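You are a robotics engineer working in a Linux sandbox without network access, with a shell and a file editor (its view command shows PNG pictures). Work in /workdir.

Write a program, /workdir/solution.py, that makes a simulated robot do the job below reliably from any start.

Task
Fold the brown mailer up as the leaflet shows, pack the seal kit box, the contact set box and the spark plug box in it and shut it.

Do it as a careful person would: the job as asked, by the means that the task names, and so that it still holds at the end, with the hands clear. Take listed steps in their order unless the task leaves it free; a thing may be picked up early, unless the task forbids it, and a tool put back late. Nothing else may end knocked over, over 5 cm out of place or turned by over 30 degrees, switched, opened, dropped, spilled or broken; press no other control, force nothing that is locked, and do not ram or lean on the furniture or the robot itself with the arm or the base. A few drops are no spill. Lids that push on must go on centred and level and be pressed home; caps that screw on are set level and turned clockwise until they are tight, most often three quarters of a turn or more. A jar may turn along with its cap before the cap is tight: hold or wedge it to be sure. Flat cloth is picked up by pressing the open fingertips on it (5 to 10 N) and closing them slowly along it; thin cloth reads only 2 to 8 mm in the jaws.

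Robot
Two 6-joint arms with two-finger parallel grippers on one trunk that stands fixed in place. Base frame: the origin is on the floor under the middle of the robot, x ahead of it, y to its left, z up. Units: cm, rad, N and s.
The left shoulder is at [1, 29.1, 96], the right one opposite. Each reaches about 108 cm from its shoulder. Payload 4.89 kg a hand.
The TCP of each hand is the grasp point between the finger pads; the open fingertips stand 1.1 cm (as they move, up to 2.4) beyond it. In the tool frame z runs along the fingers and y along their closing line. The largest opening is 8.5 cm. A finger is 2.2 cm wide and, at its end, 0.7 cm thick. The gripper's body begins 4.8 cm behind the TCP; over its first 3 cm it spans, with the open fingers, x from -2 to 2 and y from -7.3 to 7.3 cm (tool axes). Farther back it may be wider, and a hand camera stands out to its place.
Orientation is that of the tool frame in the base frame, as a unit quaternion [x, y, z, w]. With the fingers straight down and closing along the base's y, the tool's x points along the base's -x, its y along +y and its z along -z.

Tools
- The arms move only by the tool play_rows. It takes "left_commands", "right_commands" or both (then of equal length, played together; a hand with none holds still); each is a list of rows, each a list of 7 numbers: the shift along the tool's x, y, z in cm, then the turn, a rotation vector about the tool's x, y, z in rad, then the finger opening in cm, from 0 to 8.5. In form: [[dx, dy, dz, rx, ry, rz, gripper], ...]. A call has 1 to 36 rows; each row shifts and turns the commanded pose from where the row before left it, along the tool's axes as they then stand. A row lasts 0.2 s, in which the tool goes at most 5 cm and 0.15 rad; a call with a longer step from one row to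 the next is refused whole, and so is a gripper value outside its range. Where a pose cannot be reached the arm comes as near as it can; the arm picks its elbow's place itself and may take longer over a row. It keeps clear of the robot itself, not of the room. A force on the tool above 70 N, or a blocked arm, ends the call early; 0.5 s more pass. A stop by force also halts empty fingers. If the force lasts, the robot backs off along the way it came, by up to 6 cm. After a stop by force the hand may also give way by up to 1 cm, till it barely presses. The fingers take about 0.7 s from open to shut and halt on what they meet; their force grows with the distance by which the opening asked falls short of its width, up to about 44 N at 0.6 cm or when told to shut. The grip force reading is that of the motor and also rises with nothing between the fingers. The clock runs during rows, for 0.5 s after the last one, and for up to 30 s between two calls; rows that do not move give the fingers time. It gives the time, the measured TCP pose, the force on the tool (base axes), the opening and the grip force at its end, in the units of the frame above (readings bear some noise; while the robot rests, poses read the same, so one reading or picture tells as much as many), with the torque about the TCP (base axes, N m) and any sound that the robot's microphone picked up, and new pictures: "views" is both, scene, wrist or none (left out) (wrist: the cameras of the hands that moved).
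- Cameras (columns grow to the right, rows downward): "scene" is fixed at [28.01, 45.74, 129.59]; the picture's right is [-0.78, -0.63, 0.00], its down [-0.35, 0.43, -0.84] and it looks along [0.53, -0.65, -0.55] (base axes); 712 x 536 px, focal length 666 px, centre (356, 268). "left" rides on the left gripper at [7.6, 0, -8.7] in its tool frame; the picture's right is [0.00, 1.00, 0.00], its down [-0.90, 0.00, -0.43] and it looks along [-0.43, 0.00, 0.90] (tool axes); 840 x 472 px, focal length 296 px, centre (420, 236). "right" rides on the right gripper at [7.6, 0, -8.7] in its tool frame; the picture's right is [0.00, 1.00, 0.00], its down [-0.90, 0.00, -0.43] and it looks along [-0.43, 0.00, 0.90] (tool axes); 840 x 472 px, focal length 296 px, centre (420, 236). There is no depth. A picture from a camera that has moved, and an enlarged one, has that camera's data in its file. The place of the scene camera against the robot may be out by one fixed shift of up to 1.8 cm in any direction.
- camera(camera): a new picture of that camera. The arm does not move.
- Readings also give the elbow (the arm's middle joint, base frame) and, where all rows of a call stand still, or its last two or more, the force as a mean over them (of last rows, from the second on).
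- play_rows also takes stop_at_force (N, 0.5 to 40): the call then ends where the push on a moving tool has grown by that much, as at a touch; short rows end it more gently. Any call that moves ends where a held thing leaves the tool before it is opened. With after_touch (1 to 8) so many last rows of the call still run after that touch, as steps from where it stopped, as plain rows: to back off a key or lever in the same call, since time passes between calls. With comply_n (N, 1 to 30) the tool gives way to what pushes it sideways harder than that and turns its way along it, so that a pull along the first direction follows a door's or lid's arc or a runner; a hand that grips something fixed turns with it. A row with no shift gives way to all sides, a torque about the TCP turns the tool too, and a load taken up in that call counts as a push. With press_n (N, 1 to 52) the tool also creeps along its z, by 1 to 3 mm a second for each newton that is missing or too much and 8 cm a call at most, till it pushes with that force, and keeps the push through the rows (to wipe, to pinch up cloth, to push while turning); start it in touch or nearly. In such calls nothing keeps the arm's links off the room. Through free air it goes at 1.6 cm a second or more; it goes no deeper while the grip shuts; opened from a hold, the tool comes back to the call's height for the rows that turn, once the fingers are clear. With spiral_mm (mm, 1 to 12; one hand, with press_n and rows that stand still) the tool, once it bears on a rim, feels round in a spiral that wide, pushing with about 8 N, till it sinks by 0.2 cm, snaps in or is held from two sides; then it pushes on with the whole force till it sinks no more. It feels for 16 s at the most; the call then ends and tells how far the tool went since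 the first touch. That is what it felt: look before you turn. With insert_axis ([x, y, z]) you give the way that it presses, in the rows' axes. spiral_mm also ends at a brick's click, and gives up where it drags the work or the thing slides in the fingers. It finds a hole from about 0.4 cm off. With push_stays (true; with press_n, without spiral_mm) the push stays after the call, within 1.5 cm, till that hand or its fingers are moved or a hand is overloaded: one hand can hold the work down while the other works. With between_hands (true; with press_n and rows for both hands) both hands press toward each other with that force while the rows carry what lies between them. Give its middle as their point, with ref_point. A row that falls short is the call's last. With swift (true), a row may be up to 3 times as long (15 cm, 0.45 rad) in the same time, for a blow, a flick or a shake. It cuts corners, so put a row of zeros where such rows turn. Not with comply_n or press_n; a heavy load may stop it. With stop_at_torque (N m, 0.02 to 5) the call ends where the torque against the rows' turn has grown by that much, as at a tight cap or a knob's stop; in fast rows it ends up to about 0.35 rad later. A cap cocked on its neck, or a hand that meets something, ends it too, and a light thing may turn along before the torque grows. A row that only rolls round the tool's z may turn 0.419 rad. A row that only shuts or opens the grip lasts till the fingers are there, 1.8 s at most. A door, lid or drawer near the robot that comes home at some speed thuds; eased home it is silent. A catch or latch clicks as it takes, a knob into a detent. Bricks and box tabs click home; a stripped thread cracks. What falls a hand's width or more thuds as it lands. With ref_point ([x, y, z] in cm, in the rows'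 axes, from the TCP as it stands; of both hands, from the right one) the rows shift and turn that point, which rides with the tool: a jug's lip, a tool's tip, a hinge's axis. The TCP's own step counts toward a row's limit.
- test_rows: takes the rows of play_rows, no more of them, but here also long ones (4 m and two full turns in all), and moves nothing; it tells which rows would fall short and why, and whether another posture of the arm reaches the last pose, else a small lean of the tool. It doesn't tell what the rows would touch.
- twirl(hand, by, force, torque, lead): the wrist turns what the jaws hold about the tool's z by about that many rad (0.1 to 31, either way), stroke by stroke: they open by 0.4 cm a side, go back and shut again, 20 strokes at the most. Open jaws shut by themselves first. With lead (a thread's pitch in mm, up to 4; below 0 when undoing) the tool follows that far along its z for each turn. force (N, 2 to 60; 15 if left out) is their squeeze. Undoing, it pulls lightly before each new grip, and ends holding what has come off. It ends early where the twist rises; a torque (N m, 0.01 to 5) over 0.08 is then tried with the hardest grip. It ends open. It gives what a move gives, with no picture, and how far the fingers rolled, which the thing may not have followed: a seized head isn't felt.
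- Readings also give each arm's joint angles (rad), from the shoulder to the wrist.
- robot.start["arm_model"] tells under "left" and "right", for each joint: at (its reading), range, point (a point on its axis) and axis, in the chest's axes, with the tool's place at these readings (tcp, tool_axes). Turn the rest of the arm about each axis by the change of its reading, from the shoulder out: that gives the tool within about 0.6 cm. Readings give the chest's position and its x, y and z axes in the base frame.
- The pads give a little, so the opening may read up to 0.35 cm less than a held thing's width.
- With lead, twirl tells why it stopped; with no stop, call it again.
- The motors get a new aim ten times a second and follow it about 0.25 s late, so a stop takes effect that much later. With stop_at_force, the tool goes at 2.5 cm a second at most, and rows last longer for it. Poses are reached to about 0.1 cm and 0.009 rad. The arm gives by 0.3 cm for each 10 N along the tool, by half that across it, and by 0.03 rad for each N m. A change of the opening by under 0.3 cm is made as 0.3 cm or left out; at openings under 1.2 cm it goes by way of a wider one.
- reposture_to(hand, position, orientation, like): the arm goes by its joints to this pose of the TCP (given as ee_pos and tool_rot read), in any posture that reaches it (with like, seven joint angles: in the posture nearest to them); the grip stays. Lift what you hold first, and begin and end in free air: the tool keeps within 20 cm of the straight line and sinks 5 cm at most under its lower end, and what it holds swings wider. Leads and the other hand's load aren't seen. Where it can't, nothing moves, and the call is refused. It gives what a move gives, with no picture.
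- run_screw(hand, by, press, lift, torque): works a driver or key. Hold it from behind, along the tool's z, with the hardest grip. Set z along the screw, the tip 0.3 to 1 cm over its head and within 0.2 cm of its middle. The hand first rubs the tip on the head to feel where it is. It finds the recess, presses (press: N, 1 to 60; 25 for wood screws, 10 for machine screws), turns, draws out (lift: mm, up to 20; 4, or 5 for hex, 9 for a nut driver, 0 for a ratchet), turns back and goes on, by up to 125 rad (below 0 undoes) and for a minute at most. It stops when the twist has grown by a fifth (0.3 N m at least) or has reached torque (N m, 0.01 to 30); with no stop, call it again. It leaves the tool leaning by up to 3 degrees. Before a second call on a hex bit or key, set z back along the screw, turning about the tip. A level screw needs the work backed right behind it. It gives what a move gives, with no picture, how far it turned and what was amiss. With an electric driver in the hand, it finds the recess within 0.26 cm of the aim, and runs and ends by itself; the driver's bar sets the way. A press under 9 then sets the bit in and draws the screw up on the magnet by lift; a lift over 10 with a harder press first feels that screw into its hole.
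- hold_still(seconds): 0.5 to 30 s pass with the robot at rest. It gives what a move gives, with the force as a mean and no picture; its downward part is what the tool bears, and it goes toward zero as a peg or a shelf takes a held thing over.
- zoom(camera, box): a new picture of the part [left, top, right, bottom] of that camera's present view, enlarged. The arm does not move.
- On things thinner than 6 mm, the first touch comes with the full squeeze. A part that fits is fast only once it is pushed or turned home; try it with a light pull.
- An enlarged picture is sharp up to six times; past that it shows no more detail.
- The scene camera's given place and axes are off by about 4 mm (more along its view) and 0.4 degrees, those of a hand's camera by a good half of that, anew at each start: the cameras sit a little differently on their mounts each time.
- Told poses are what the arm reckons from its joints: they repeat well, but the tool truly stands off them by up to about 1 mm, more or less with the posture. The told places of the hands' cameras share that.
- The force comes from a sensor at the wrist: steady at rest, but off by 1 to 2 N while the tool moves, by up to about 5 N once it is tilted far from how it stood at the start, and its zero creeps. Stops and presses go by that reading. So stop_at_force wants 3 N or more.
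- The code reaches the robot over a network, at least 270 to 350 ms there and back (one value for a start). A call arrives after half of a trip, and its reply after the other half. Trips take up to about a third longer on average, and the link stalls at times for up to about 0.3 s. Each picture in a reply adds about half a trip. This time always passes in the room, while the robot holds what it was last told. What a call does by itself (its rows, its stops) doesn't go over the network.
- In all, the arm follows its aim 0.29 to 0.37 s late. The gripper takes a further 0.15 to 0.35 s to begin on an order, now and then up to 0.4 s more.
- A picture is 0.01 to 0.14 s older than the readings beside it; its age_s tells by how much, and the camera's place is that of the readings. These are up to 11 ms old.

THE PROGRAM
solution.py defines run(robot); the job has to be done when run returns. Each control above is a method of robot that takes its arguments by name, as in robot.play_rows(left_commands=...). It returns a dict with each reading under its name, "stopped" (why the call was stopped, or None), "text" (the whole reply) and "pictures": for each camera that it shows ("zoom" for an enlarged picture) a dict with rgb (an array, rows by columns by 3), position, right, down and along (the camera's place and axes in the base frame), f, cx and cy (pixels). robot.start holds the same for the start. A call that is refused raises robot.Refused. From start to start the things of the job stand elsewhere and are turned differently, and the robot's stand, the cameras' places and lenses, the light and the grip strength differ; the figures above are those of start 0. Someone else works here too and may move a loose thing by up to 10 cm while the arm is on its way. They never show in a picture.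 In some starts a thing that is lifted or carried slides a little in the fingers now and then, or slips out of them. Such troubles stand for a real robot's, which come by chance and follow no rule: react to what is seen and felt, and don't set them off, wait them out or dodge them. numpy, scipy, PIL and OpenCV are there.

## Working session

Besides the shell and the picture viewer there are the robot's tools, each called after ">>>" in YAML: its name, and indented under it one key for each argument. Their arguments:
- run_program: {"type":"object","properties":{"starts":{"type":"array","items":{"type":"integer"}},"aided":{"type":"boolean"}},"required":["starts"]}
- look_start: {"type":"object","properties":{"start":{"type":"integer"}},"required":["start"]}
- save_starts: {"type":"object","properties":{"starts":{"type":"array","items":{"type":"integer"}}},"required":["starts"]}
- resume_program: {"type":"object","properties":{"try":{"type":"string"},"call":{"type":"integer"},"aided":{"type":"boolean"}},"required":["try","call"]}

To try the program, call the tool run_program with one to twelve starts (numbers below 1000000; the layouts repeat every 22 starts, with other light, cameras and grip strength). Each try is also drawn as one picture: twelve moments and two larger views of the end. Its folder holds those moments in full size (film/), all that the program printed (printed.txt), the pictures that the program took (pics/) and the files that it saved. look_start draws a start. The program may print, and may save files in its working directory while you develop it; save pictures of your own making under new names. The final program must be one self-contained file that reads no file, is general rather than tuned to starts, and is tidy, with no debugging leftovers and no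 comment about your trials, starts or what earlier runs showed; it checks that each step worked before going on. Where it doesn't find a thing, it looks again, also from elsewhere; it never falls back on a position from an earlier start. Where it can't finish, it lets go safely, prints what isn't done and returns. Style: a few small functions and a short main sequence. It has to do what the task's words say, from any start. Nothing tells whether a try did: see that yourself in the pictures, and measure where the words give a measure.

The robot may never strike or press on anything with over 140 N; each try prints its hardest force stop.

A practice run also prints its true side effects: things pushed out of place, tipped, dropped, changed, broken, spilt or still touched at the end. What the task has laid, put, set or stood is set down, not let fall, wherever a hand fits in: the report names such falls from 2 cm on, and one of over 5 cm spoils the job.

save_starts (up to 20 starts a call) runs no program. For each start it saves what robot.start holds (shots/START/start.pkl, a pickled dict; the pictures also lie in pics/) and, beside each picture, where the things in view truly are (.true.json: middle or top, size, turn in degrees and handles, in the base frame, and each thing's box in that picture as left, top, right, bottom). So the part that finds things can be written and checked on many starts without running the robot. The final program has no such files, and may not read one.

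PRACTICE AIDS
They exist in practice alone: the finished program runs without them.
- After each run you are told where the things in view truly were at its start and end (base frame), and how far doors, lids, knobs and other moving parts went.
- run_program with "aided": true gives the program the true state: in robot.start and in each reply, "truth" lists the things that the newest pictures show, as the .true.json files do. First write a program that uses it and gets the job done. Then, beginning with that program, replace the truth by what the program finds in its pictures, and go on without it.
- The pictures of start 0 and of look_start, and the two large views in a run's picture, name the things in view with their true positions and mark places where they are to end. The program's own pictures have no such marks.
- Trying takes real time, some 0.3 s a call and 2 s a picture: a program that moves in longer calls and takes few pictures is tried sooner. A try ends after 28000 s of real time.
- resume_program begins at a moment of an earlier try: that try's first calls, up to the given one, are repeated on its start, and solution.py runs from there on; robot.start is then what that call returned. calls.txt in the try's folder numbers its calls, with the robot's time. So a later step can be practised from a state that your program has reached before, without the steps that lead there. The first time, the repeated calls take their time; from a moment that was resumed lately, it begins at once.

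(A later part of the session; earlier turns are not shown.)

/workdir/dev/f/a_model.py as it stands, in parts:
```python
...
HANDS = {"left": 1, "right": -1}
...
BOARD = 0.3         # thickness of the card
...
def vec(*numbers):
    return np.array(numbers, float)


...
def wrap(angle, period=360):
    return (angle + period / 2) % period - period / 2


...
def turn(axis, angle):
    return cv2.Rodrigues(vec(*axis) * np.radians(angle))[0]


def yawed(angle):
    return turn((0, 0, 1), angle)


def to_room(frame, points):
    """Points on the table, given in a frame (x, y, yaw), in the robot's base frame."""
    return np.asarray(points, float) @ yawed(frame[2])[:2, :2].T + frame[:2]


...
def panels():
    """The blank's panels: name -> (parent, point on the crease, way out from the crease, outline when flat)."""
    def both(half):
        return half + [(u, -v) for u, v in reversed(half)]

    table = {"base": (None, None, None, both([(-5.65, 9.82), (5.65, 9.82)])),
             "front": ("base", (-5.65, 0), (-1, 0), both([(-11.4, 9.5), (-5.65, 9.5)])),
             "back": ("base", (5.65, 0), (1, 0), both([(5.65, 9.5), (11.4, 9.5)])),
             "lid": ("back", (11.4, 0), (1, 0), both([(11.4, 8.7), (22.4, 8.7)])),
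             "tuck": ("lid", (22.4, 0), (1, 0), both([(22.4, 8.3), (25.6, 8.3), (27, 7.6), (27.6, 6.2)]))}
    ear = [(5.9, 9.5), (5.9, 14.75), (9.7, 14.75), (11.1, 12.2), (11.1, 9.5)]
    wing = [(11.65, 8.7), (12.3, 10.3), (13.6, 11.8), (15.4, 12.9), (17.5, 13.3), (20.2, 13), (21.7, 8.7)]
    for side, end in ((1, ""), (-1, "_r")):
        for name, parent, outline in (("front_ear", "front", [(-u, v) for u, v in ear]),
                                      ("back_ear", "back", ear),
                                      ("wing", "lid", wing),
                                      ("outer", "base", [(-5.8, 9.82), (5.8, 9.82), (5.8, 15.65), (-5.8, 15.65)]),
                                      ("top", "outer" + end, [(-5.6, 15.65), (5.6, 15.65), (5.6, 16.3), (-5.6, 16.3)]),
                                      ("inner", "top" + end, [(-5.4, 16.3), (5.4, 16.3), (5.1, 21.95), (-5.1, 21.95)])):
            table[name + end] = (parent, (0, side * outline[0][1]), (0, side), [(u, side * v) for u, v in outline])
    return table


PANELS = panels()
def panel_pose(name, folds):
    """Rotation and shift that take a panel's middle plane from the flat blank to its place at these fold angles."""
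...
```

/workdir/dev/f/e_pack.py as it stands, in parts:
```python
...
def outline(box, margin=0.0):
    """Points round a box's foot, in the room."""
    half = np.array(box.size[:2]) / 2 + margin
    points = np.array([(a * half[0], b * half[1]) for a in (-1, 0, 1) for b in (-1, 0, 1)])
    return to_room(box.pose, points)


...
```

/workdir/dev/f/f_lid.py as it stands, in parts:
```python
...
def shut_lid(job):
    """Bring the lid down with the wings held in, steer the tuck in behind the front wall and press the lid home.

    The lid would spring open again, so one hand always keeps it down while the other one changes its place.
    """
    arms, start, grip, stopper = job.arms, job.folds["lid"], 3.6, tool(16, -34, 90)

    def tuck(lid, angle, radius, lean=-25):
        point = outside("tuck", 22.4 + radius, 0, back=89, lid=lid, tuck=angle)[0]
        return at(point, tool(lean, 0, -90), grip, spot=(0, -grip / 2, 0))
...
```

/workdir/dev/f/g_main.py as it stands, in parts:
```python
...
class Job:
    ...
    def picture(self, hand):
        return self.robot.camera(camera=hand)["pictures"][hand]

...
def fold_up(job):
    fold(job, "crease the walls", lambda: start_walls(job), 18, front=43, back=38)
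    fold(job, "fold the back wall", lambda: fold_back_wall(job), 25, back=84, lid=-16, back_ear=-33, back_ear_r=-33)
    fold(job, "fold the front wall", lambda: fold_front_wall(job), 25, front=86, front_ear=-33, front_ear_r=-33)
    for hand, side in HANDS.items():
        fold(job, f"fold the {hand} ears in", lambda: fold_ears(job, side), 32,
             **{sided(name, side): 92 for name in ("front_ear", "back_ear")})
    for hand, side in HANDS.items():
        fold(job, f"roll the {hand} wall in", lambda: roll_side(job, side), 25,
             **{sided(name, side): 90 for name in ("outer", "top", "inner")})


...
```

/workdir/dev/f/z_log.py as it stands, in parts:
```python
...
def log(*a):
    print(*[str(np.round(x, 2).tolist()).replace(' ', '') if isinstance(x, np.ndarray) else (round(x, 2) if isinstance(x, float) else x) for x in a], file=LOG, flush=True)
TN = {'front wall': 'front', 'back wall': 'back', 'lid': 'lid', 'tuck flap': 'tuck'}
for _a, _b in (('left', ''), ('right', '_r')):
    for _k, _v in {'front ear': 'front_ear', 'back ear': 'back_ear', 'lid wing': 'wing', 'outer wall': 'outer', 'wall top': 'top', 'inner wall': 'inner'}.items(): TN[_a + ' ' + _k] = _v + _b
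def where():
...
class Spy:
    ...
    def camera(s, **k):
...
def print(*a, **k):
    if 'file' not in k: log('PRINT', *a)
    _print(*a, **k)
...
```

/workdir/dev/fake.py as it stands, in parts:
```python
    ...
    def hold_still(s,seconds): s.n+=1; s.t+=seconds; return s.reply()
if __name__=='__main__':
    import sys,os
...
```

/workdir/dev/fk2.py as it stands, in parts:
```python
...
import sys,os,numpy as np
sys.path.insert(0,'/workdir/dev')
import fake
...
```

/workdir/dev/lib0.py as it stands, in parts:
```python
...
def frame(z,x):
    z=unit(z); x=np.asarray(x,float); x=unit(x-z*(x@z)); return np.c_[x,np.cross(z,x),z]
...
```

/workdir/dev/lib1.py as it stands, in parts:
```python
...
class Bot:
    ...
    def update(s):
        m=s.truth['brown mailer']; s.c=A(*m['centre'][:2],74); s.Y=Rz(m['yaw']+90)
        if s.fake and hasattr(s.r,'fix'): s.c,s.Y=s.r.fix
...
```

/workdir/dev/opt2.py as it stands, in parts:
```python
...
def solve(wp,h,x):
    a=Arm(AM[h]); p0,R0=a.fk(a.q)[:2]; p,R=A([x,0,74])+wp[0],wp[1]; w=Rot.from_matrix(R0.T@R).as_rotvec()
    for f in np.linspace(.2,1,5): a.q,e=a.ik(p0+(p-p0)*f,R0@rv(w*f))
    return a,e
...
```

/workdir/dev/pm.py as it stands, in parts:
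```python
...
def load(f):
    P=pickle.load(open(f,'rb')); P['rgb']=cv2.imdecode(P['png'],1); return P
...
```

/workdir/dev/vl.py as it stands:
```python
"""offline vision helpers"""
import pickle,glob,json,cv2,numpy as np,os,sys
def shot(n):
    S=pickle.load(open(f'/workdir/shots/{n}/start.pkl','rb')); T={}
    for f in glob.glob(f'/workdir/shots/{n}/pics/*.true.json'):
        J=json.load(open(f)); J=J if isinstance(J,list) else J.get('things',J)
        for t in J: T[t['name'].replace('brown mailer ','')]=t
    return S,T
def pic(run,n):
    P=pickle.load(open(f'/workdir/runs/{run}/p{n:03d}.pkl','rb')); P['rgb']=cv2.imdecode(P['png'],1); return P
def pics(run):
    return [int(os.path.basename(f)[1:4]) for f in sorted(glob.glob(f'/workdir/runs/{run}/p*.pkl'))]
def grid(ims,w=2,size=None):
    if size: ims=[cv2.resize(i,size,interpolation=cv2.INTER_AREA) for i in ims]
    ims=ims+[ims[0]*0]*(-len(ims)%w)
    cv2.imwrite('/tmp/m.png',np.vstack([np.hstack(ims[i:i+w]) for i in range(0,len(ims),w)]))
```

```bash
cd /workdir/dev
cat > /tmp/t3.py <<'EOF'
import sys; sys.path.insert(0,'/workdir/dev')
from vl import *
def classes(P):
    I=cv2.GaussianBlur(P['rgb'].astype(np.float32),(0,0),.8)+4; L=np.log(I); a=L[...,0]-L[...,2]; b=L[...,1]-(L[...,0]+L[...,2])/2; V=I.max(2)
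    m=(a<.12)&(V>60); a=a-np.median(a[m]); b=b-np.median(b[m])
    C=cv2.applyColorMap(np.clip((a+.3)/1.4*255,0,255).astype(np.uint8),cv2.COLORMAP_TURBO)
    return [P['rgb'][...,::-1],C]
ims=[]
for run,n in (('032_start5',282),('032_start20',263),('032_start13',123)):
    n=min(pics(run),key=lambda k:abs(k-n)); ims+=classes(pic(run,n))
bar=cv2.applyColorMap(np.tile(np.linspace(0,255,840).astype(np.uint8),(20,1)),cv2.COLORMAP_TURBO)
for t in np.arange(-.2,1.1,.2): cv2.putText(bar,'%.1f'%t,(int((t+.3)/1.4*840)-10,15),0,.5,(0,0,0),1)
ims[1]=ims[1].copy(); ims[1][:20]=bar
grid(ims,2,(700,393))
EOF
python3 /tmp/t3.py
```

```text
(no output)
```

View /tmp/m.png

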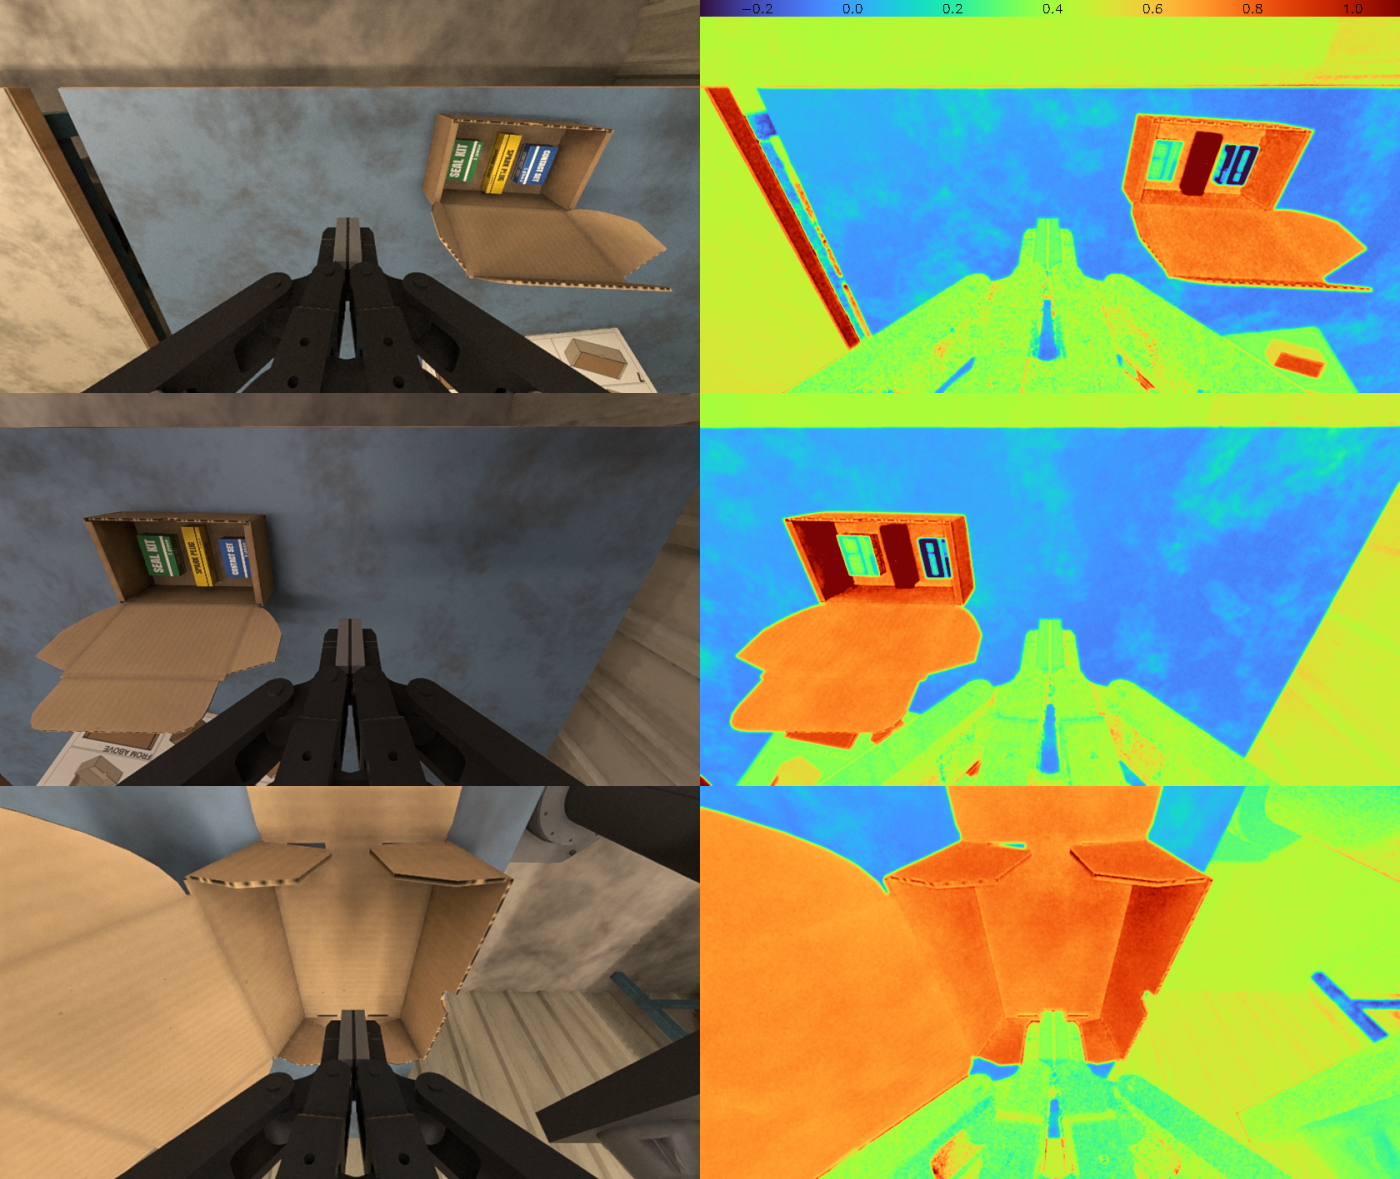

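```bash
cd /workdir/dev; cat > f/c_vision.py <<'EOF'
# ---------------------------------------------------------------- seeing
# Things are found by their outlines: a model is drawn into each picture and moved till it covers the thing's colour.

Box = namedtuple("Box", "pose size")
Kind = namedtuple("Kind", "size colour put final")      # put: where it is set down in the mailer; final: pushed to
BOXES = {"seal kit box": Kind((6.0, 4.5, 1.8), "green", -2.4, -5.15),
         "contact set box": Kind((5.8, 4.0, 1.8), "blue", 2.6, 5.4),
         "spark plug box": Kind((8.8, 2.4, 2.2), "yellow", 0.25, 0.25)}


def morph(mask, operation, size):
    return cv2.morphologyEx(mask.astype(np.uint8), operation, np.ones((size, size), np.uint8)) > 0


def tints(rgb):
    """How warm and how green each pixel is, whatever its brightness, and that brightness."""
    smooth = cv2.GaussianBlur(rgb.astype(np.float32), (0, 0), 0.8) + 4
    red, green, blue = np.log(smooth).transpose(2, 0, 1)
    return red - blue, green - (red + blue) / 2, smooth.max(axis=2)


def table_tints(rgb):
    """The tints of the blue-grey table top, which give this camera's colour cast."""
    warm, green, bright = tints(rgb)
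    top = (warm < np.percentile(warm[bright > 55], 15) + 0.15) & (bright > 55)
    return np.median(warm[top]), np.median(green[top])


class View:
    """A picture from a hand's camera, with its pixels sorted by colour."""

    def __init__(self, hand, picture, cast, mount, table):
        self.hand, self.focus, self.centre = hand, picture["f"], vec(picture["cx"], picture["cy"]) - 0.5
        self.told = vec(*picture["position"]) - (0, 0, table), np.array([picture[k] for k in ("right", "down", "along")], float)
        self.remount(mount)
        warm, green, bright = tints(picture["rgb"])
        warm, green = warm - cast[0], green - cast[1]
        colours = {"green": (green > 0.17) & (warm < 0.65), "blue": (warm < -0.24) & (np.abs(green) < 0.15),
                   "yellow": (green > 0.25) & (warm > 0.95)}
        self.colours = {name: morph(mask & (bright > 25), cv2.MORPH_OPEN, 2) for name, mask in colours.items()}
        plain = ~morph(np.any(list(self.colours.values()), axis=0), cv2.MORPH_DILATE, 9)
        self.top = morph(plain & (warm < 0.2) & (bright > 30), cv2.MORPH_OPEN, 3)
        card = morph(plain & (warm > 0.58) & (bright > 25), cv2.MORPH_OPEN, 3)
        self.known = morph(self.top | card, cv2.MORPH_CLOSE, 7) & plain
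        self.card = self.known & (warm > 0.42)

    def remount(self, error):
        """Allow for an error of the camera's mount: a shift and a turn, in the camera's own axes."""
        place, axes = self.told
        self.place, self.axes = place + error[:3] @ axes, turn(error[3:], 1) @ axes

    def project(self, points):
        """The pixels of those points (x, y, height over the table) that are in front of the camera."""
        seen = (points - self.place) @ self.axes.T
        seen = seen[seen[:, 2] > 1]
        return seen[:, :2] / seen[:, 2:] * self.focus + self.centre

    def ground(self, pixels, height=0.0):
        """Where the rays of these pixels come down to this height."""
        rays = (pixels - self.centre) / self.focus @ self.axes[:2] + self.axes[2]
        return self.place[:2] + rays[..., :2] * ((self.place[2] - height) / np.maximum(-rays[..., 2:], 1e-3))

    def sample(self, mask, places):
        """The mask's values at these places on the table; false outside the picture."""
        seen = (np.c_[places, np.zeros(len(places))] - self.place) @ self.axes.T
        pixels = np.round(seen[:, :2] / np.maximum(seen[:, 2:], 1e-3) * self.focus + self.centre).astype(int)
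        inside = np.all((pixels >= 0) & (pixels < mask.shape[::-1]), axis=1)
        column, line = (pixels * inside[:, None]).T
        return inside & mask[line, column]


class Blot:
    """The pixels of a view that a thing covers, and those of which it is known whether it does."""

    def __init__(self, view, covered, known, margin):
        left, top, width, height = cv2.boundingRect(covered.astype(np.uint8))
        self.view, self.corner = view, np.maximum(vec(left, top) - margin, 0).astype(int)
        window = np.s_[self.corner[1]:top + height + margin, self.corner[0]:left + width + margin]
        self.covered, self.known = (mask[window].astype(np.uint8) * 255 for mask in (covered, known))

    def drawn(self, solids):
        canvas = np.zeros_like(self.known)
        for solid in solids:
            pixels = self.view.project(solid) - self.corner
            if len(pixels) > 2:
                cv2.fillConvexPoly(canvas, cv2.convexHull(np.round(pixels * 16).astype(np.int32)), 255, shift=4)
        return canvas & self.known

    def misfit(self, solids, blur):
        """The drawn solids less the covered pixels, blurred over so many pixels."""
        size = [max(round(side / blur), 1) for side in self.known.shape[::-1]]
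        drawn, covered = (cv2.resize(mask, size, interpolation=cv2.INTER_AREA) for mask in (self.drawn(solids), self.covered))
        return cv2.GaussianBlur((drawn.astype(np.float32) - covered) / 255, (5, 5), 0.9).ravel()


def misfit(blots, solids, blur):
    return np.concatenate([blot.misfit(solids, blur) for blot in blots])


def mismatch(blots, solids, blur=3):
    """The share of the covered pixels that is drawn amiss."""
    return float(np.sum(misfit(blots, solids, blur) ** 2) * blur ** 2 / max(sum(np.count_nonzero(b.covered) for b in blots), 1))


def refine(errors, start, steps, spreads, blurs):
    """Gauss-Newton on errors(x, blur). Steps shift the outline by about a pixel; x is within about spreads of start."""
    x, pull = np.array(start, float), 0.3 / np.square(spreads)
    for blur in blurs:
        nudges = np.asarray(steps) * blur * 0.6
        slopes = np.array([errors(x + nudge, blur) - errors(x - nudge, blur) for nudge in np.diag(nudges)]) / (2 * nudges[:, None])
        change = np.linalg.solve(slopes @ slopes.T + np.diag(pull), slopes @ errors(x, blur) + pull * (x - start))
        x -= np.clip(change, -4 * nudges, 4 * nudges)
    return x


def slab(outline):
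    """Points along the edges of both faces of a flat panel."""
    edges = zip(outline, outline[1:] + outline[:1])
    rim = np.concatenate([np.linspace(a, b, int(np.hypot(*(vec(*a) - b)) / 2) + 1, endpoint=False) for a, b in edges])
    return np.concatenate([np.c_[rim, np.full(len(rim), face)] for face in (-0.4 * BOARD, 0.4 * BOARD)])


SLABS = {name: slab(panel[3]) for name, panel in PANELS.items()}


def mailer_solids(frame, folds):
    axes, poses = yawed(frame[2]), {name: panel_pose(name, folds) for name in PANELS}
    return [SLABS[name] @ (axes @ rot).T + axes @ shift + (*frame[:2], 0) for name, (rot, shift) in poses.items()]


def box_solids(box):
    corners = np.array([(a, b, c) for a in (-0.5, 0.5) for b in (-0.5, 0.5) for c in (0, 1)]) * box.size
    return [np.c_[to_room(box.pose, corners[:, :2]), corners[:, 2]]]


def card_blot(view, edge):
    """The largest patch of card over the table, as against bare table."""
    pixels = np.dstack(np.meshgrid(*(np.arange(side) for side in view.card.shape[::-1])))
    card = view.card & (view.ground(pixels)[..., 0] > edge + 0.7)
    count, labels, stats, _ = cv2.connectedComponentsWithStats(card.astype(np.uint8))
    covered = card & (labels == 1 + np.argmax(stats[1:, cv2.CC_STAT_AREA])) if count > 1 else card
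    known = covered | (view.known & ~view.card & (view.ground(pixels)[..., 0] > edge + 0.7))
    return Blot(view, covered, known, 60)


def fit_mailer(blots, frame, folds, loose=(), blurs=(8, 5, 3, 2, 2)):
    """The mailer's frame and fold angles, starting from these; the angles named in loose are fitted too."""
    def state(x):
        return x[:3], {**folds, **dict(zip(loose, x[3:]))}

    return state(refine(lambda x, blur: misfit(blots, mailer_solids(*state(x)), blur), [*frame, *(folds[name] for name in loose)],
                        [0.12, 0.12, 0.4] + [1.2] * len(loose), [10, 10, 30] + [4] * len(loose), blurs))
EOF
cat > /tmp/t4.py <<'EOF'
import sys,time; sys.path.insert(0,'/workdir/dev')
from vl import *
exec(open('/workdir/dev/f/a_model.py').read()); exec(open('/workdir/dev/f/c_vision.py').read())
def overlay(P,V,solids,B):
    im=P['rgb'][...,::-1].copy(); K=3
    d=np.zeros(im.shape[:2],np.uint8); D=B.drawn(solids); x,y=B.corner; h,w=D.shape
    sub=im[y:y+h,x:x+w]; sub[B.known==0]//=3; sub[(D>0)&(B.covered==0)]=(255,0,255); sub[(D==0)&(B.covered>0)]=(0,255,0)
    return cv2.resize(sub,None,fx=1.5,fy=1.5,interpolation=cv2.INTER_NEAREST)
run='032_start20'; ims=[]; Vs=[];Ps=[]
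print([(n,pic(run,n)['where']) for n in pics(run)][:24])
for n in map(int,sys.argv[1:]):
    P=pic(run,n); V=View(P['hand'],P,table_tints(P['rgb']),np.zeros(6),74); B=card_blot(V,46); m=P['truth'].get('brown mailer'); 
    t=time.time(); fr,f=fit_mailer([B],P['frame'],{k:0 for k in PANELS}); print(fr.round(2),m and (m['centre'],m['yaw']+90),mismatch([B],mailer_solids(fr,f)),time.time()-t)
    o=overlay(P,V,mailer_solids(fr,f),B); c=np.zeros((640,800,3),np.uint8); c[:o.shape[0],:o.shape[1]]=o[:640,:800]; ims.append(c)
grid(ims,2)
EOF
python3 /tmp/t4.py 2 3
```

```text
[(2, '_look:2'), (3, '_look:2'), (13, '_look:2'), (14, '_look:2'), (17, '_find:1'), (28, '_look:2'), (29, '_look:2'), (32, '_in_place:1'), (33, '_in_place:1'), (38, '_look:2'), (39, '_look:2'), (42, '_in_place:1'), (43, '_in_place:1'), (48, '_look:2'), (49, '_look:2'), (52, '_in_place:1'), (53, '_in_place:1'), (58, '_look:2'), (59, '_look:2'), (62, '_calibrate:3'), (63, '_calibrate:3'), (65, '_calibrate:3'), (66, '_calibrate:3'), (69, '_in_place:1')]
[0. 0. 0.] ([76.6, 0.0, 74.1], 121.0) 0.9620040628939389 0.073944091796875
[0. 0. 0.] ([76.6, 0.0, 74.1], 121.0) 0.9681260416666667 0.0755465030670166
```

```bash
cd /workdir/dev; sed -i "s/^print(\[(n,pic.*$//" /tmp/t4.py; python3 /tmp/t4.py 58 59 62 66
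```

```text
[62.25  3.99  0.79] ([61.8, 4.0, 74.2], 1.0) 0.002557782120826803 0.06254839897155762
[62.07  4.25  0.68] ([61.8, 4.0, 74.2], 1.0) 0.002960394278603811 0.05885767936706543
[62.09  3.54  0.95] ([61.8, 4.0, 74.2], 1.0) 0.0019294112149434858 0.04971742630004883
[61.59  3.87  0.69] ([61.8, 4.0, 74.2], 1.0) 0.0017806085058442596 0.06492471694946289
```

View /tmp/m.png

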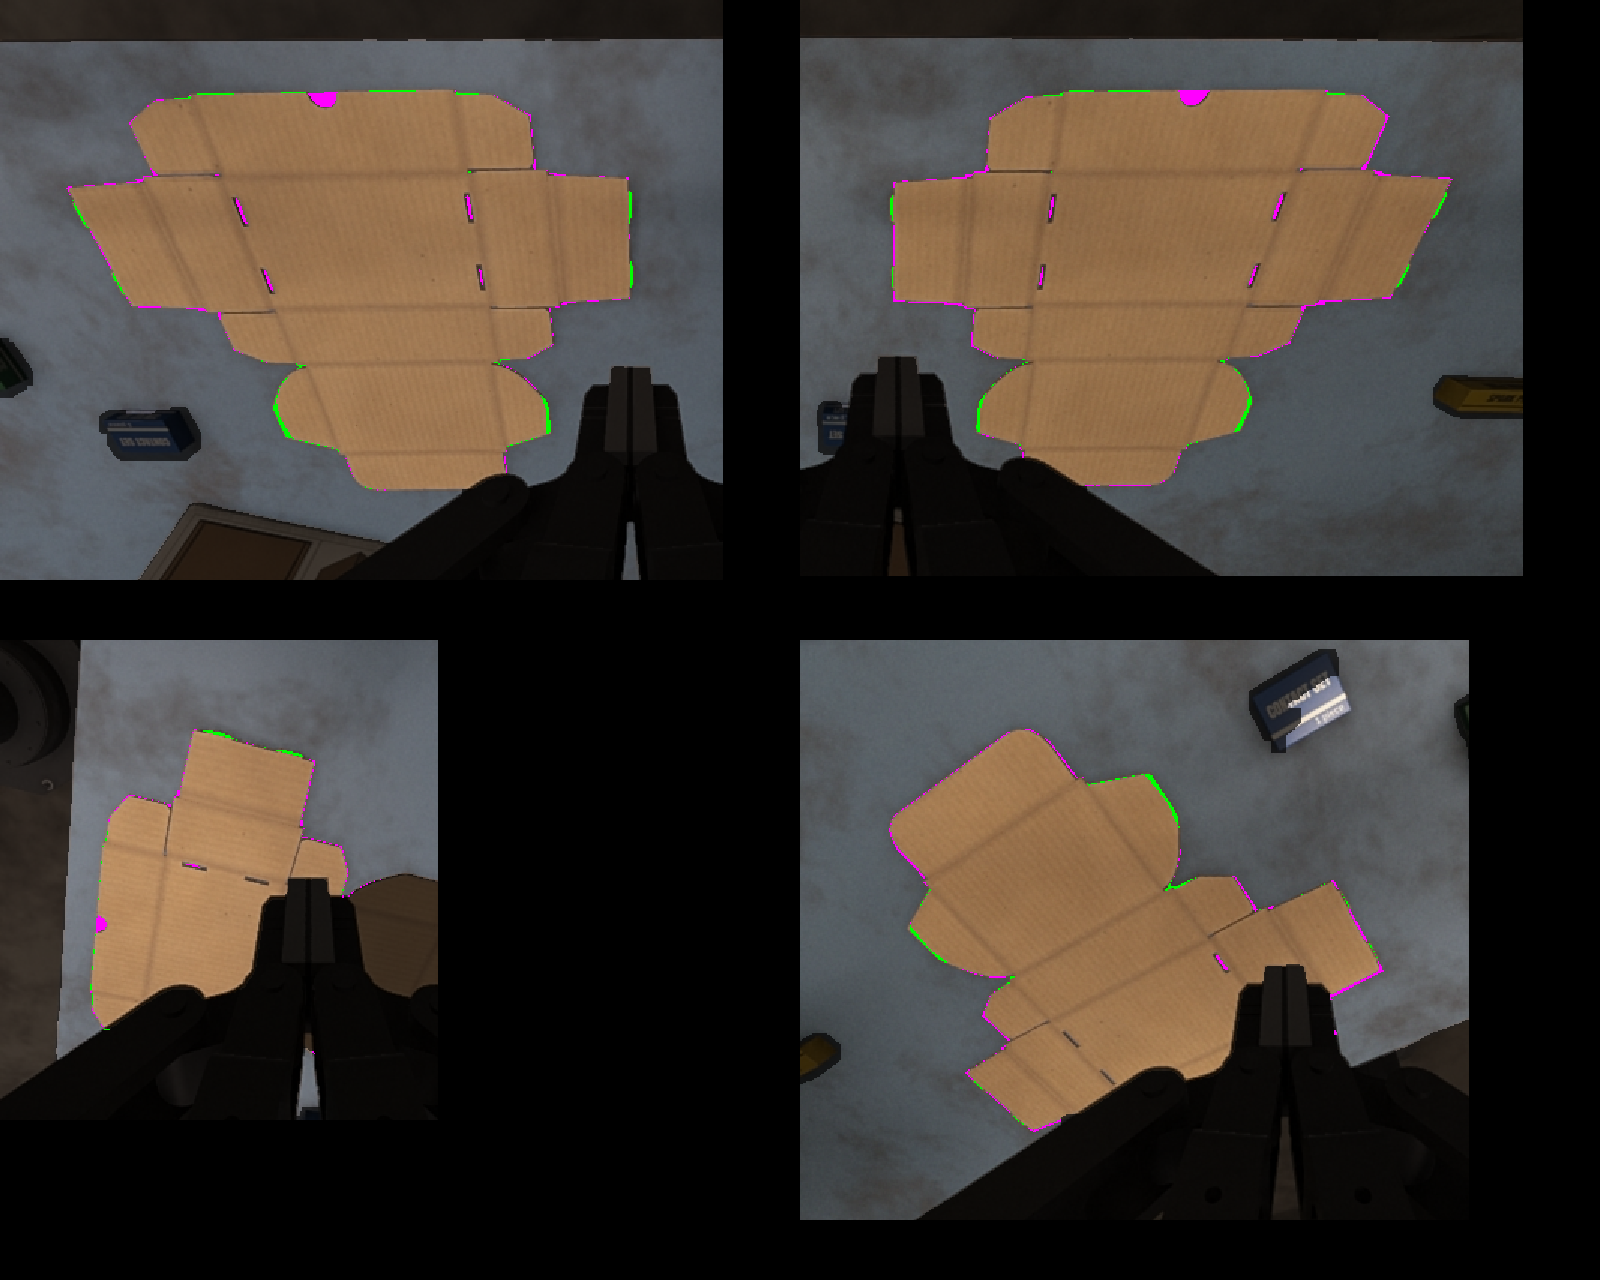

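```bash
cd /workdir/dev; python3 - <<'EOF'
p='f/c_vision.py'; s=open(p).read()
s=s[:s.index("def card_blot")]+'''def card_blot(view, edge):
    """The largest patch of card over the table and the patches near it, as against bare table."""
    x, y = view.ground(np.dstack(np.meshgrid(*(np.arange(side) for side in view.card.shape[::-1])))).transpose(2, 0, 1)
    over_table = (x > edge + 0.7) & (x < edge + 70) & (np.abs(y) < 50)
    count, labels, stats, middles = cv2.connectedComponentsWithStats((view.card & over_table).astype(np.uint8))
    keep = np.zeros(count, bool)
    if count > 1:
        places = view.ground(middles[1:])
        keep[1:] = np.linalg.norm(places - places[np.argmax(stats[1:, cv2.CC_STAT_AREA])], axis=1) < 24
    return Blot(view, keep[labels], keep[labels] | view.known & ~view.card & over_table, 60)


def fit_mailer(blots, frame, folds, loose=(), blurs=(8, 5, 3, 2, 2)):
    """The mailer's frame and fold angles, starting from these; the angles named in loose are fitted too."""
    def state(x):
        return x[:3], {**folds, **dict(zip(loose, x[3:]))}

    return state(refine(lambda x, blur: misfit(blots, mailer_solids(*state(x)), blur), [*frame, *(folds[name] for name in loose)],
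                        [0.12, 0.12, 0.4] + [1.2] * len(loose), [10, 10, 30] + [4] * len(loose), blurs))


def fit_mounts(blots, frame, folds):
    """The errors of the cameras' mounts, from views of the mailer from several sides."""
    def errors(x, blur):
        mounts = dict(zip(HANDS, x[3:].reshape(2, 6)))
        for blot in blots:
            blot.view.remount(mounts[blot.view.hand])
        return misfit(blots, mailer_solids(x[:3], folds), blur)

    best = refine(errors, [*frame] + [0] * 12, [0.12, 0.12, 0.4] + [0.12, 0.12, 0.25, 0.2, 0.2, 0.3] * 2,
                  [10, 10, 30] + [0.2] * 12, (5, 3, 2, 2, 2))
    errors(best, 2)
    return best[:3], dict(zip(HANDS, best[3:].reshape(2, 6)))
'''
open(p,'w').write(s)
EOF
cat >> vl.py <<'EOF'
EDGE={'20':46,'13':52,'5':62,'16':42}
def edge_of(run): return EDGE[run.split('start')[1]]
TN={'front wall':'front','back wall':'back','lid':'lid','tuck flap':'tuck'}
for _a,_b in (('left',''),('right','_r')):
    for _k,_v in {'front ear':'front_ear','back ear':'back_ear','lid wing':'wing','outer wall':'outer','wall top':'top','inner wall':'inner'}.items(): TN[_a+' '+_k]=_v+_b
def truth(run,n):
    """merged truth of the look whose first picture is n"""
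    T={}
    for k in (n,n+1): T.update(pic(run,k)['truth'])
    f=f'/workdir/runs/{run}/t{n+2:03d}.pkl'
    if os.path.exists(f): T.update(pickle.load(open(f,'rb')))
    m=T.get('brown mailer'); fr=None
    if m:
        fr=np.array([*m['centre'][:2],(m['yaw']+90+180)%360-180])
        for k in ('outer wall','inner wall','wall top'):
            if 'left '+k in T and 'right '+k in T:
                d=np.array(T['left '+k]['centre'])-T['right '+k]['centre']; fr[2]=np.degrees(np.arctan2(-d[0],d[1]))
    return fr,{TN[k]:t['now'] for k,t in T.items() if 'now' in t},T
def overlay(P,solids,B,k=1.5,size=(640,800)):
    im=P['rgb'][...,::-1].copy(); D=B.drawn(solids); x,y=B.corner; h,w=D.shape
    sub=im[y:y+h,x:x+w]; sub[B.known==0]//=3; sub[(D>0)&(B.covered==0)]=(255,0,255); sub[(D==0)&(B.covered>0)]=(0,255,0)
    k=min(k,size[0]/h,size[1]/w); o=cv2.resize(sub,None,fx=k,fy=k,interpolation=cv2.INTER_NEAREST if k>=1 else cv2.INTER_AREA); c=np.zeros((*size,3),np.uint8); c[:o.shape[0],:o.shape[1]]=o[:size[0],:size[1]]
    return cv2.putText(c,str(P.get('n','')),(5,25),0,.8,(0,255,255),2)
EOF
cat > /tmp/t5.py <<'EOF'
import sys,time; sys.path.insert(0,'/workdir/dev')
from vl import *
exec(open('/workdir/dev/f/a_model.py').read()); exec(open('/workdir/dev/f/c_vision.py').read())
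flat={k:0 for k in PANELS}; acc=0; cnt=0
U,Vv=np.meshgrid(np.arange(-13,29.01,.04),np.arange(0,24,.04))
for run in ('032_start20','032_start13','032_start5','032_start16','031_start20','031_start13','031_start5','031_start16'):
    W={n:pic(run,n)['where'] for n in pics(run)}; cal=[n for n in W if 'calib' in W[n]]; lk=[n for n in W if n<cal[0]][-2:]
    Ps=[pic(run,n) for n in lk+cal]; casts={P['hand']:table_tints(P['rgb']) for P in Ps[:2]}
    Bs=[card_blot(View(P['hand'],P,casts[P['hand']],np.zeros(6),P['table'][P['hand']]),edge_of(run)) for P in Ps]
    tr=truth(run,lk[0])[0]; f0,_=fit_mailer(Bs[:2],tr,flat); t=time.time()
    f1,M=fit_mounts(Bs,f0,flat); t=time.time()-t; f2,_=fit_mailer(Bs[:2],f1,flat)
    print(run,'raw',(f0-tr).round(2),'cal',(f1-tr).round(2),(f2-tr).round(2),'mm %.4f %.1fs'%(mismatch(Bs,mailer_solids(f1,flat)),t),*[M[h].round(2) for h in HANDS],[round(v,2) for v in Ps[0]['table'].values()])
    for B in Bs:
        V=B.view
        for sg in (1,-1):
            xy=to_room(f1,np.c_[U.ravel(),sg*Vv.ravel()]); px=V.project(np.c_[xy,np.full(len(xy),.15)]).astype(np.float32)
            if len(px)!=U.size: continue
            px-=B.corner; r=lambda m:cv2.remap(m.astype(np.float32)/255,px[:,0].reshape(U.shape),px[:,1].reshape(U.shape),cv2.INTER_LINEAR)
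            acc=acc+r(B.covered); cnt=cnt+r(B.known)
A=acc/np.maximum(cnt,1e-3); np.save('/tmp/A.npy',A)
c=max(cv2.findContours((cv2.GaussianBlur(A,(0,0),1)>.5).astype(np.uint8),cv2.RETR_EXTERNAL,cv2.CHAIN_APPROX_NONE)[0],key=len)
print([(round(-13+x*.04,2),round(y*.04,2)) for x,y in cv2.approxPolyDP(c,1.6,True)[:,0].tolist()])
EOF
python3 /tmp/t5.py
```

```text
032_start20 raw [0.35 0.13 0.  ] cal [0.06 0.   0.06] [0.05 0.01 0.04] mm 0.0023 1.2s [ 0.05 -0.38 -0.08  0.04  0.15 -0.02] [-0.21 -0.14 -0.19  0.01  0.02  0.09] [np.float64(74.06), np.float64(74.03)]
032_start13 raw [0.18 0.51 0.01] cal [0.06 0.17 0.03] [0.07 0.17 0.01] mm 0.0017 1.2s [-0.02  0.13 -0.53 -0.17 -0.02 -0.05] [-0.22 -0.01  0.39 -0.18 -0.09  0.03] [np.float64(74.01), np.float64(74.02)]
032_start5 raw [-0.07  0.22 -0.12] cal [0.02 0.11 0.07] [0.02 0.12 0.05] mm 0.0016 1.2s [-0.02  0.02 -0.46  0.13  0.19  0.32] [-0.06  0.13 -0.25 -0.18 -0.25  0.09] [np.float64(73.96), np.float64(74.06)]
032_start16 raw [ 0.05 -0.12  0.01] cal [ 0.07 -0.06 -0.29] [ 0.07 -0.06 -0.28] mm 0.0026 1.2s [-0.06  0.22  0.01  0.11 -0.12 -0.51] [-0.14 -0.03 -0.35 -0.05  0.1  -0.15] [np.float64(74.07), np.float64(74.05)]
031_start20 raw [ 0.29  0.13 -0.06] cal [ 0.01  0.01 -0.04] [-0.01  0.02 -0.08] mm 0.0024 1.1s [ 0.03 -0.37 -0.07  0.04  0.14 -0.03] [-0.17 -0.16 -0.18  0.02  0.06  0.06] [np.float64(74.07), np.float64(74.03)]Traceback (most recent call last):
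  File "/tmp/t5.py", line 7, in <module>
    W={n:pic(run,n)['where'] for n in pics(run)}; cal=[n for n in W if 'calib' in W[n]]; lk=[n for n in W if n<cal[0]][-2:]
                                                                                                               ~~~^^^
IndexError: list index out of range
```

```bash
cd /workdir/dev; sed -i "s/,'031_start20','031_start13','031_start5','031_start16'//; s/,\[round(v,2) for v in Ps\[0\]\['table'\].values()\]//" /tmp/t5.py; python3 /tmp/t5.py | tail -1
```

```text
[(-11.48, 1.52), (-11.48, 9.08), (-11.24, 9.92), (-11.12, 11.88), (-11.0, 12.44), (-9.96, 14.32), (-9.56, 14.76), (-6.64, 14.84), (-6.16, 14.64), (-5.92, 14.72), (-5.8, 15.52), (-5.4, 16.12), (-5.12, 21.68), (-4.88, 21.96), (-4.4, 22.0), (-3.44, 22.28), (-2.2, 22.24), (-1.56, 22.0), (1.6, 22.0), (2.24, 22.24), (3.72, 22.24), (5.0, 21.88), (5.16, 21.4), (5.4, 16.12), (5.8, 15.52), (5.92, 14.76), (6.28, 14.68), (6.56, 14.8), (8.88, 14.84), (9.68, 14.68), (9.96, 14.36), (11.04, 12.4), (11.16, 11.8), (11.24, 10.04), (11.56, 9.48), (11.72, 9.48), (11.88, 9.64), (12.64, 10.92), (13.48, 11.76), (14.88, 12.8), (15.88, 13.4), (16.72, 13.68), (19.84, 13.64), (20.24, 13.24), (21.56, 9.52), (21.92, 8.92), (22.32, 8.76), (22.88, 8.32), (25.4, 8.32), (26.44, 8.04), (27.28, 7.28), (27.56, 6.64), (27.68, 6.0), (27.68, 0.0), (-10.48, 0.0), (-10.56, 0.48), (-10.84, 0.8), (-11.36, 1.08)]
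```

```bash
cd /workdir/dev; python3 - <<'EOF'
p='f/a_model.py'; s=open(p).read()
s=s.replace("wing = [(11.65, 8.7), (12.3, 10.3), (13.6, 11.8), (15.4, 12.9), (17.5, 13.3), (20.2, 13), (21.7, 8.7)]","wing = [(11.6, 8.7), (12.6, 10.9), (14.8, 12.75), (16.6, 13.62), (20, 13.62), (21.8, 8.7)]")
s=s.replace("(25.6, 8.3), (27, 7.6), (27.6, 6.2)","(25.6, 8.3), (26.9, 7.8), (27.6, 6.4)")
s=s.replace("(5.1, 21.95), (-5.1, 21.95)","(5.1, 22.05), (-5.1, 22.05)")
open(p,'w').write(s)
p='f/c_vision.py'; s=open(p).read()
s=s[:s.index("def fit_mounts")]+'''def search_mailer(blots, folds):
    """The mailer's frame when nothing is known of it: each heading is tried, about the middle of the card."""
    def middle(masks):
        places = np.concatenate([blot.view.ground(np.argwhere(mask)[::7, ::-1] + blot.corner) for blot, mask in zip(blots, masks)])
        return places.mean(axis=0) if len(places) else vec(0, 0)

    seen, frames = middle([blot.covered for blot in blots]), []
    for yaw in range(-180, 180, 30):
        frame = vec(*seen, yaw)
        for _ in range(3):
            frame[:2] += np.clip(seen - middle([blot.drawn(mailer_solids(frame, folds)) for blot in blots]), -6, 6)
        frames.append(fit_mailer(blots, frame, folds, blurs=(24, 16, 12, 8, 5))[0])
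    return min(frames, key=lambda frame: mismatch(blots, mailer_solids(frame, folds)))


def read_folds(blots, frame, folds, names):
    """Swing each of these panels to where it fits best. One that is hidden keeps the angle that it has."""
    folds = dict(folds)
    for name in names:
        angles = np.r_[folds[name], np.arange(-40, 101, 10)]
        errors = [np.sum(misfit(blots, mailer_solids(frame, {**folds, name: angle}), 3) ** 2) for angle in angles]
        folds[name] = float(angles[np.argmin(errors + 4 * (angles != folds[name]) + 0.02 * np.abs(angles - folds[name]))])
    return folds


def track_mailer(blots, frame, folds, expected):
    """The mailer's frame and folds after a step that should have left the expected angles, and the mismatch."""
    stages = [{**folds, **{name: folds[name] + part * (angle - folds[name]) for name, angle in expected.items()}}
              for part in ((1, 0.5, 0) if expected else (1,))]
    best = (frame, folds, 1.0)
    for search in (False, True):
        for stage in stages:
            place, state = fit_mailer(blots, search_mailer(blots, stage) if search else frame, stage, blurs=(12, 8, 5))
            for _ in range(2):
                state = read_folds(blots, place, state, list(expected))
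                bent = [name for name in PANELS if abs(state[name]) > 3 or name in expected]
                place, state = fit_mailer(blots, place, state, bent, (6, 4, 2))
            amiss = mismatch(blots, mailer_solids(place, state))
            if amiss < 0.8 * best[2]:
                best = (vec(*place[:2], wrap(place[2])), state, amiss)
            if best[2] < GOOD_FIT:
                return best
    return best


'''+s[s.index("def fit_mounts"):]
s=s.replace('''def morph(''','''GOOD_FIT, FAIR_FIT = 0.006, 0.04       # shares of an outline's area that are drawn amiss


def morph(''',1).replace('0.25, 0.25)}\n\n\nGOOD','0.25, 0.25)}\nGOOD')
open(p,'w').write(s)
EOF
cat > tv.py <<'EOF'
"""replay the looks of runs through the tracker: tv.py RUN..."""
import sys,time; sys.path.insert(0,'/workdir/dev')
from vl import *
exec(open('/workdir/dev/f/a_model.py').read()); exec(open('/workdir/dev/f/c_vision.py').read())
def brief(f): return ' '.join('%s=%s'%(k.replace('_ear','E').replace('_r','R'),a) for k,a in f.items())
def setup(run):
    W={n:pic(run,n)['where'] for n in pics(run)}; cal=[n for n in W if 'calib' in W[n]]; flat={k:0 for k in PANELS}
    casts={P['hand']:table_tints(P['rgb']) for P in (pic(run,n) for n in list(W)[:2])}; M={h:np.zeros(6) for h in HANDS}
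    def view(n): P=pic(run,n); return View(P['hand'],P,casts[P['hand']],M[P['hand']],P['table'][P['hand']])
    if cal:
        lk=[n for n in W if n<cal[0]][-2:]; Bs=[card_blot(view(n),edge_of(run)) for n in lk+cal]; M.update(fit_mounts(Bs,truth(run,lk[0])[0],flat)[1])
    return W,view
if __name__=='__main__':
  for run in sys.argv[1:]:
    W,view=setup(run); print('==',run); folds={k:0. for k in PANELS}; frame=None; prev=dict(folds); ims=[]
    for n in [n for n in W if '_look' in W[n]][::2]:
        P=pic(run,n); tr,tf,T=truth(run,n); Bs=[card_blot(view(k),edge_of(run)) for k in (n,n+1)]
        exp={k:a for k,a in P['folds'].items() if a!=prev[k] and a==int(a) and isinstance(a,int)}; prev={**P['folds'],**tf}
        t=time.time()
        frame,folds,amiss=track_mailer(Bs,search_mailer(Bs,folds) if frame is None else P['frame'],folds,exp)
        d=wrap(frame-tr) if tr is not None else frame
        print(n,d.round(2),'%.4f %.0fs'%(amiss,time.time()-t),brief({k:'%.0f/%s'%(folds[k],'%.0f'%tf[k] if k in tf else '?') for k in folds if k in exp or (k in tf and abs(tf[k]-folds[k])>6)}))
        if amiss>float(os.environ.get('SHOW',9)): ims+=[overlay(pic(run,n+i),mailer_solids(frame,folds),Bs[i],size=(450,600)) for i in (0,1)]
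    if ims: grid(ims[:6],2)
EOF
python3 tv.py 032_start20 032_start5
```

```text
== 032_start20
2 [0.06 0.04 0.39] 0.0016 2s 
13 [0.04 0.02 0.41] 0.0014 0s 
28 [0.03 0.01 0.4 ] 0.0015 0s 
38 [-0.01  0.02 -0.1 ] 0.0017 0s 
48 [-0.04 -0.05  0.07] 0.0023 0s 
58 [ 0.05 -0.    0.04] 0.0023 0s 
85 [ 0.08 -0.03 -0.19] 0.0205 8s front=41/? back=39/?
98 [0.04 0.01 0.18] 0.0040 1s back=81/? lid=-16/? backE=-34/-34 backER=-34/?
110 [0.05 0.02 0.15] 0.0038 1s front=85/? frontE=-35/-36 frontER=-35/-36
123 [ 0.   -0.02 -0.09] 0.0029 1s frontE=92/91 backE=87/89
136 [ 0.02 -0.07 -0.24] 0.0064 8s frontER=92/89 backER=90/88
163 [ 0.4   0.02 -0.52] 0.0177 8s outer=90/90 top=87/80 inner=90/99
189 [0.1  0.04 0.16] 0.0138 7s top=87/80 inner=90/99 outerR=90/90 topR=90/92 innerR=90/87
210 [0.08 0.02 0.2 ] 0.0149 2s top=88/80 inner=90/99
224 [ 0.09 -0.04  0.35] 0.0122 2s top=88/80 inner=90/99
237 [ 0.08 -0.01  0.29] 0.0163 2s top=87/80 inner=90/99
251 [0.1  0.02 0.05] 0.0058 1s top=88/80
263 [0.1  0.03 0.06] 0.0120 2s top=88/80 inner=90/99
282 [ 0.05 -0.02  0.13] 0.0019 1s tuck=55/55 wing=45/44 top=86/80 inner=90/99 wingR=44/44
== 032_start5
2 [-0.06  0.25  0.06] 0.0014 1s 
13 [-0.08  0.16  0.1 ] 0.0014 0s 
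28 [-0.07  0.17  0.09] 0.0013 0s 
38 [0.   0.12 0.  ] 0.0009 0s 
65 [-0.07  0.13  0.13] 0.0017 0s front=42/? back=38/?
78 [-0.07  0.15 -0.  ] 0.0013 1s back=80/? lid=-16/? backE=-34/-33 backER=-34/-33
90 [-0.05  0.15  0.11] 0.0014 1s front=86/? frontE=-36/-35 frontER=-34/-36
103 [-0.01  0.15  0.04] 0.0012 1s frontE=92/90 backE=91/90
116 [0.01 0.16 0.18] 0.0012 1s frontER=92/92 backER=87/86
143 [ 0.28  0.16 -0.49] 0.0134 8s outer=90/90 top=90/80 inner=90/99
168 [0.37 0.08 0.25] 0.0019 1s top=89/80 inner=90/99 outerR=90/90 topR=89/87 innerR=90/92
181 [0.1  0.12 0.15] 0.0007 1s top=89/80 inner=90/99
202 [0.1  0.11 0.18] 0.0009 1s top=90/80 inner=90/99
223 [0.1  0.09 0.22] 0.0014 1s top=90/80 inner=90/99
236 [0.12 0.08 0.26] 0.0015 1s top=91/80 inner=90/99
250 [0.09 0.09 0.09] 0.0011 1s top=90/80
262 [0.07 0.08 0.12] 0.0015 0s top=90/80 inner=90/99
281 [0.06 0.07 0.11] 0.0022 1s tuck=55/56 wing=45/44 top=90/80 inner=90/99 wingR=44/44
```

```bash
cd /workdir/dev; cat > /tmp/t6.py <<'EOF'
import sys; sys.path.insert(0,'/workdir/dev'); a=sys.argv[1:]; sys.argv=sys.argv[:1]
from tv import *
ims=[]
for s in a:
    run,n=s.split(':'); n=int(n); W,view=setup(run); P=pic(run,n); tr,tf,T=truth(run,n); Bs=[card_blot(view(k),edge_of(run)) for k in (n,n+1)]
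    folds={**P['folds'],**tf}; fr,folds,am=track_mailer(Bs,tr,folds,{}); print(s,(fr-tr).round(2),am,T['brown mailer'].get('tilt'),brief({k:round(v) for k,v in folds.items() if abs(v)>2}))
    ims+=[overlay(pic(run,n+i),mailer_solids(fr,folds),Bs[i],size=(400,600)) for i in (0,1)]
grid(ims,2)
EOF
python3 /tmp/t6.py 032_start20:85 032_start20:163 032_start5:143
```

```text
032_start20:85 [ 0.07 -0.03 -0.2 ] 0.020074912707970353 0 front=41 back=39
032_start20:163 [ 0.07  0.02 -0.03] 0.01022493461682212 0 front=87 back=87 lid=-14 frontE=90 backE=90 outer=90 top=80 inner=99 frontER=89 backER=89
032_start5:143 [ 0.02  0.15 -0.02] 0.0008486334935530053 0 front=87 back=88 lid=-15 frontE=90 backE=90 outer=90 top=80 inner=99 frontER=92 backER=87
```

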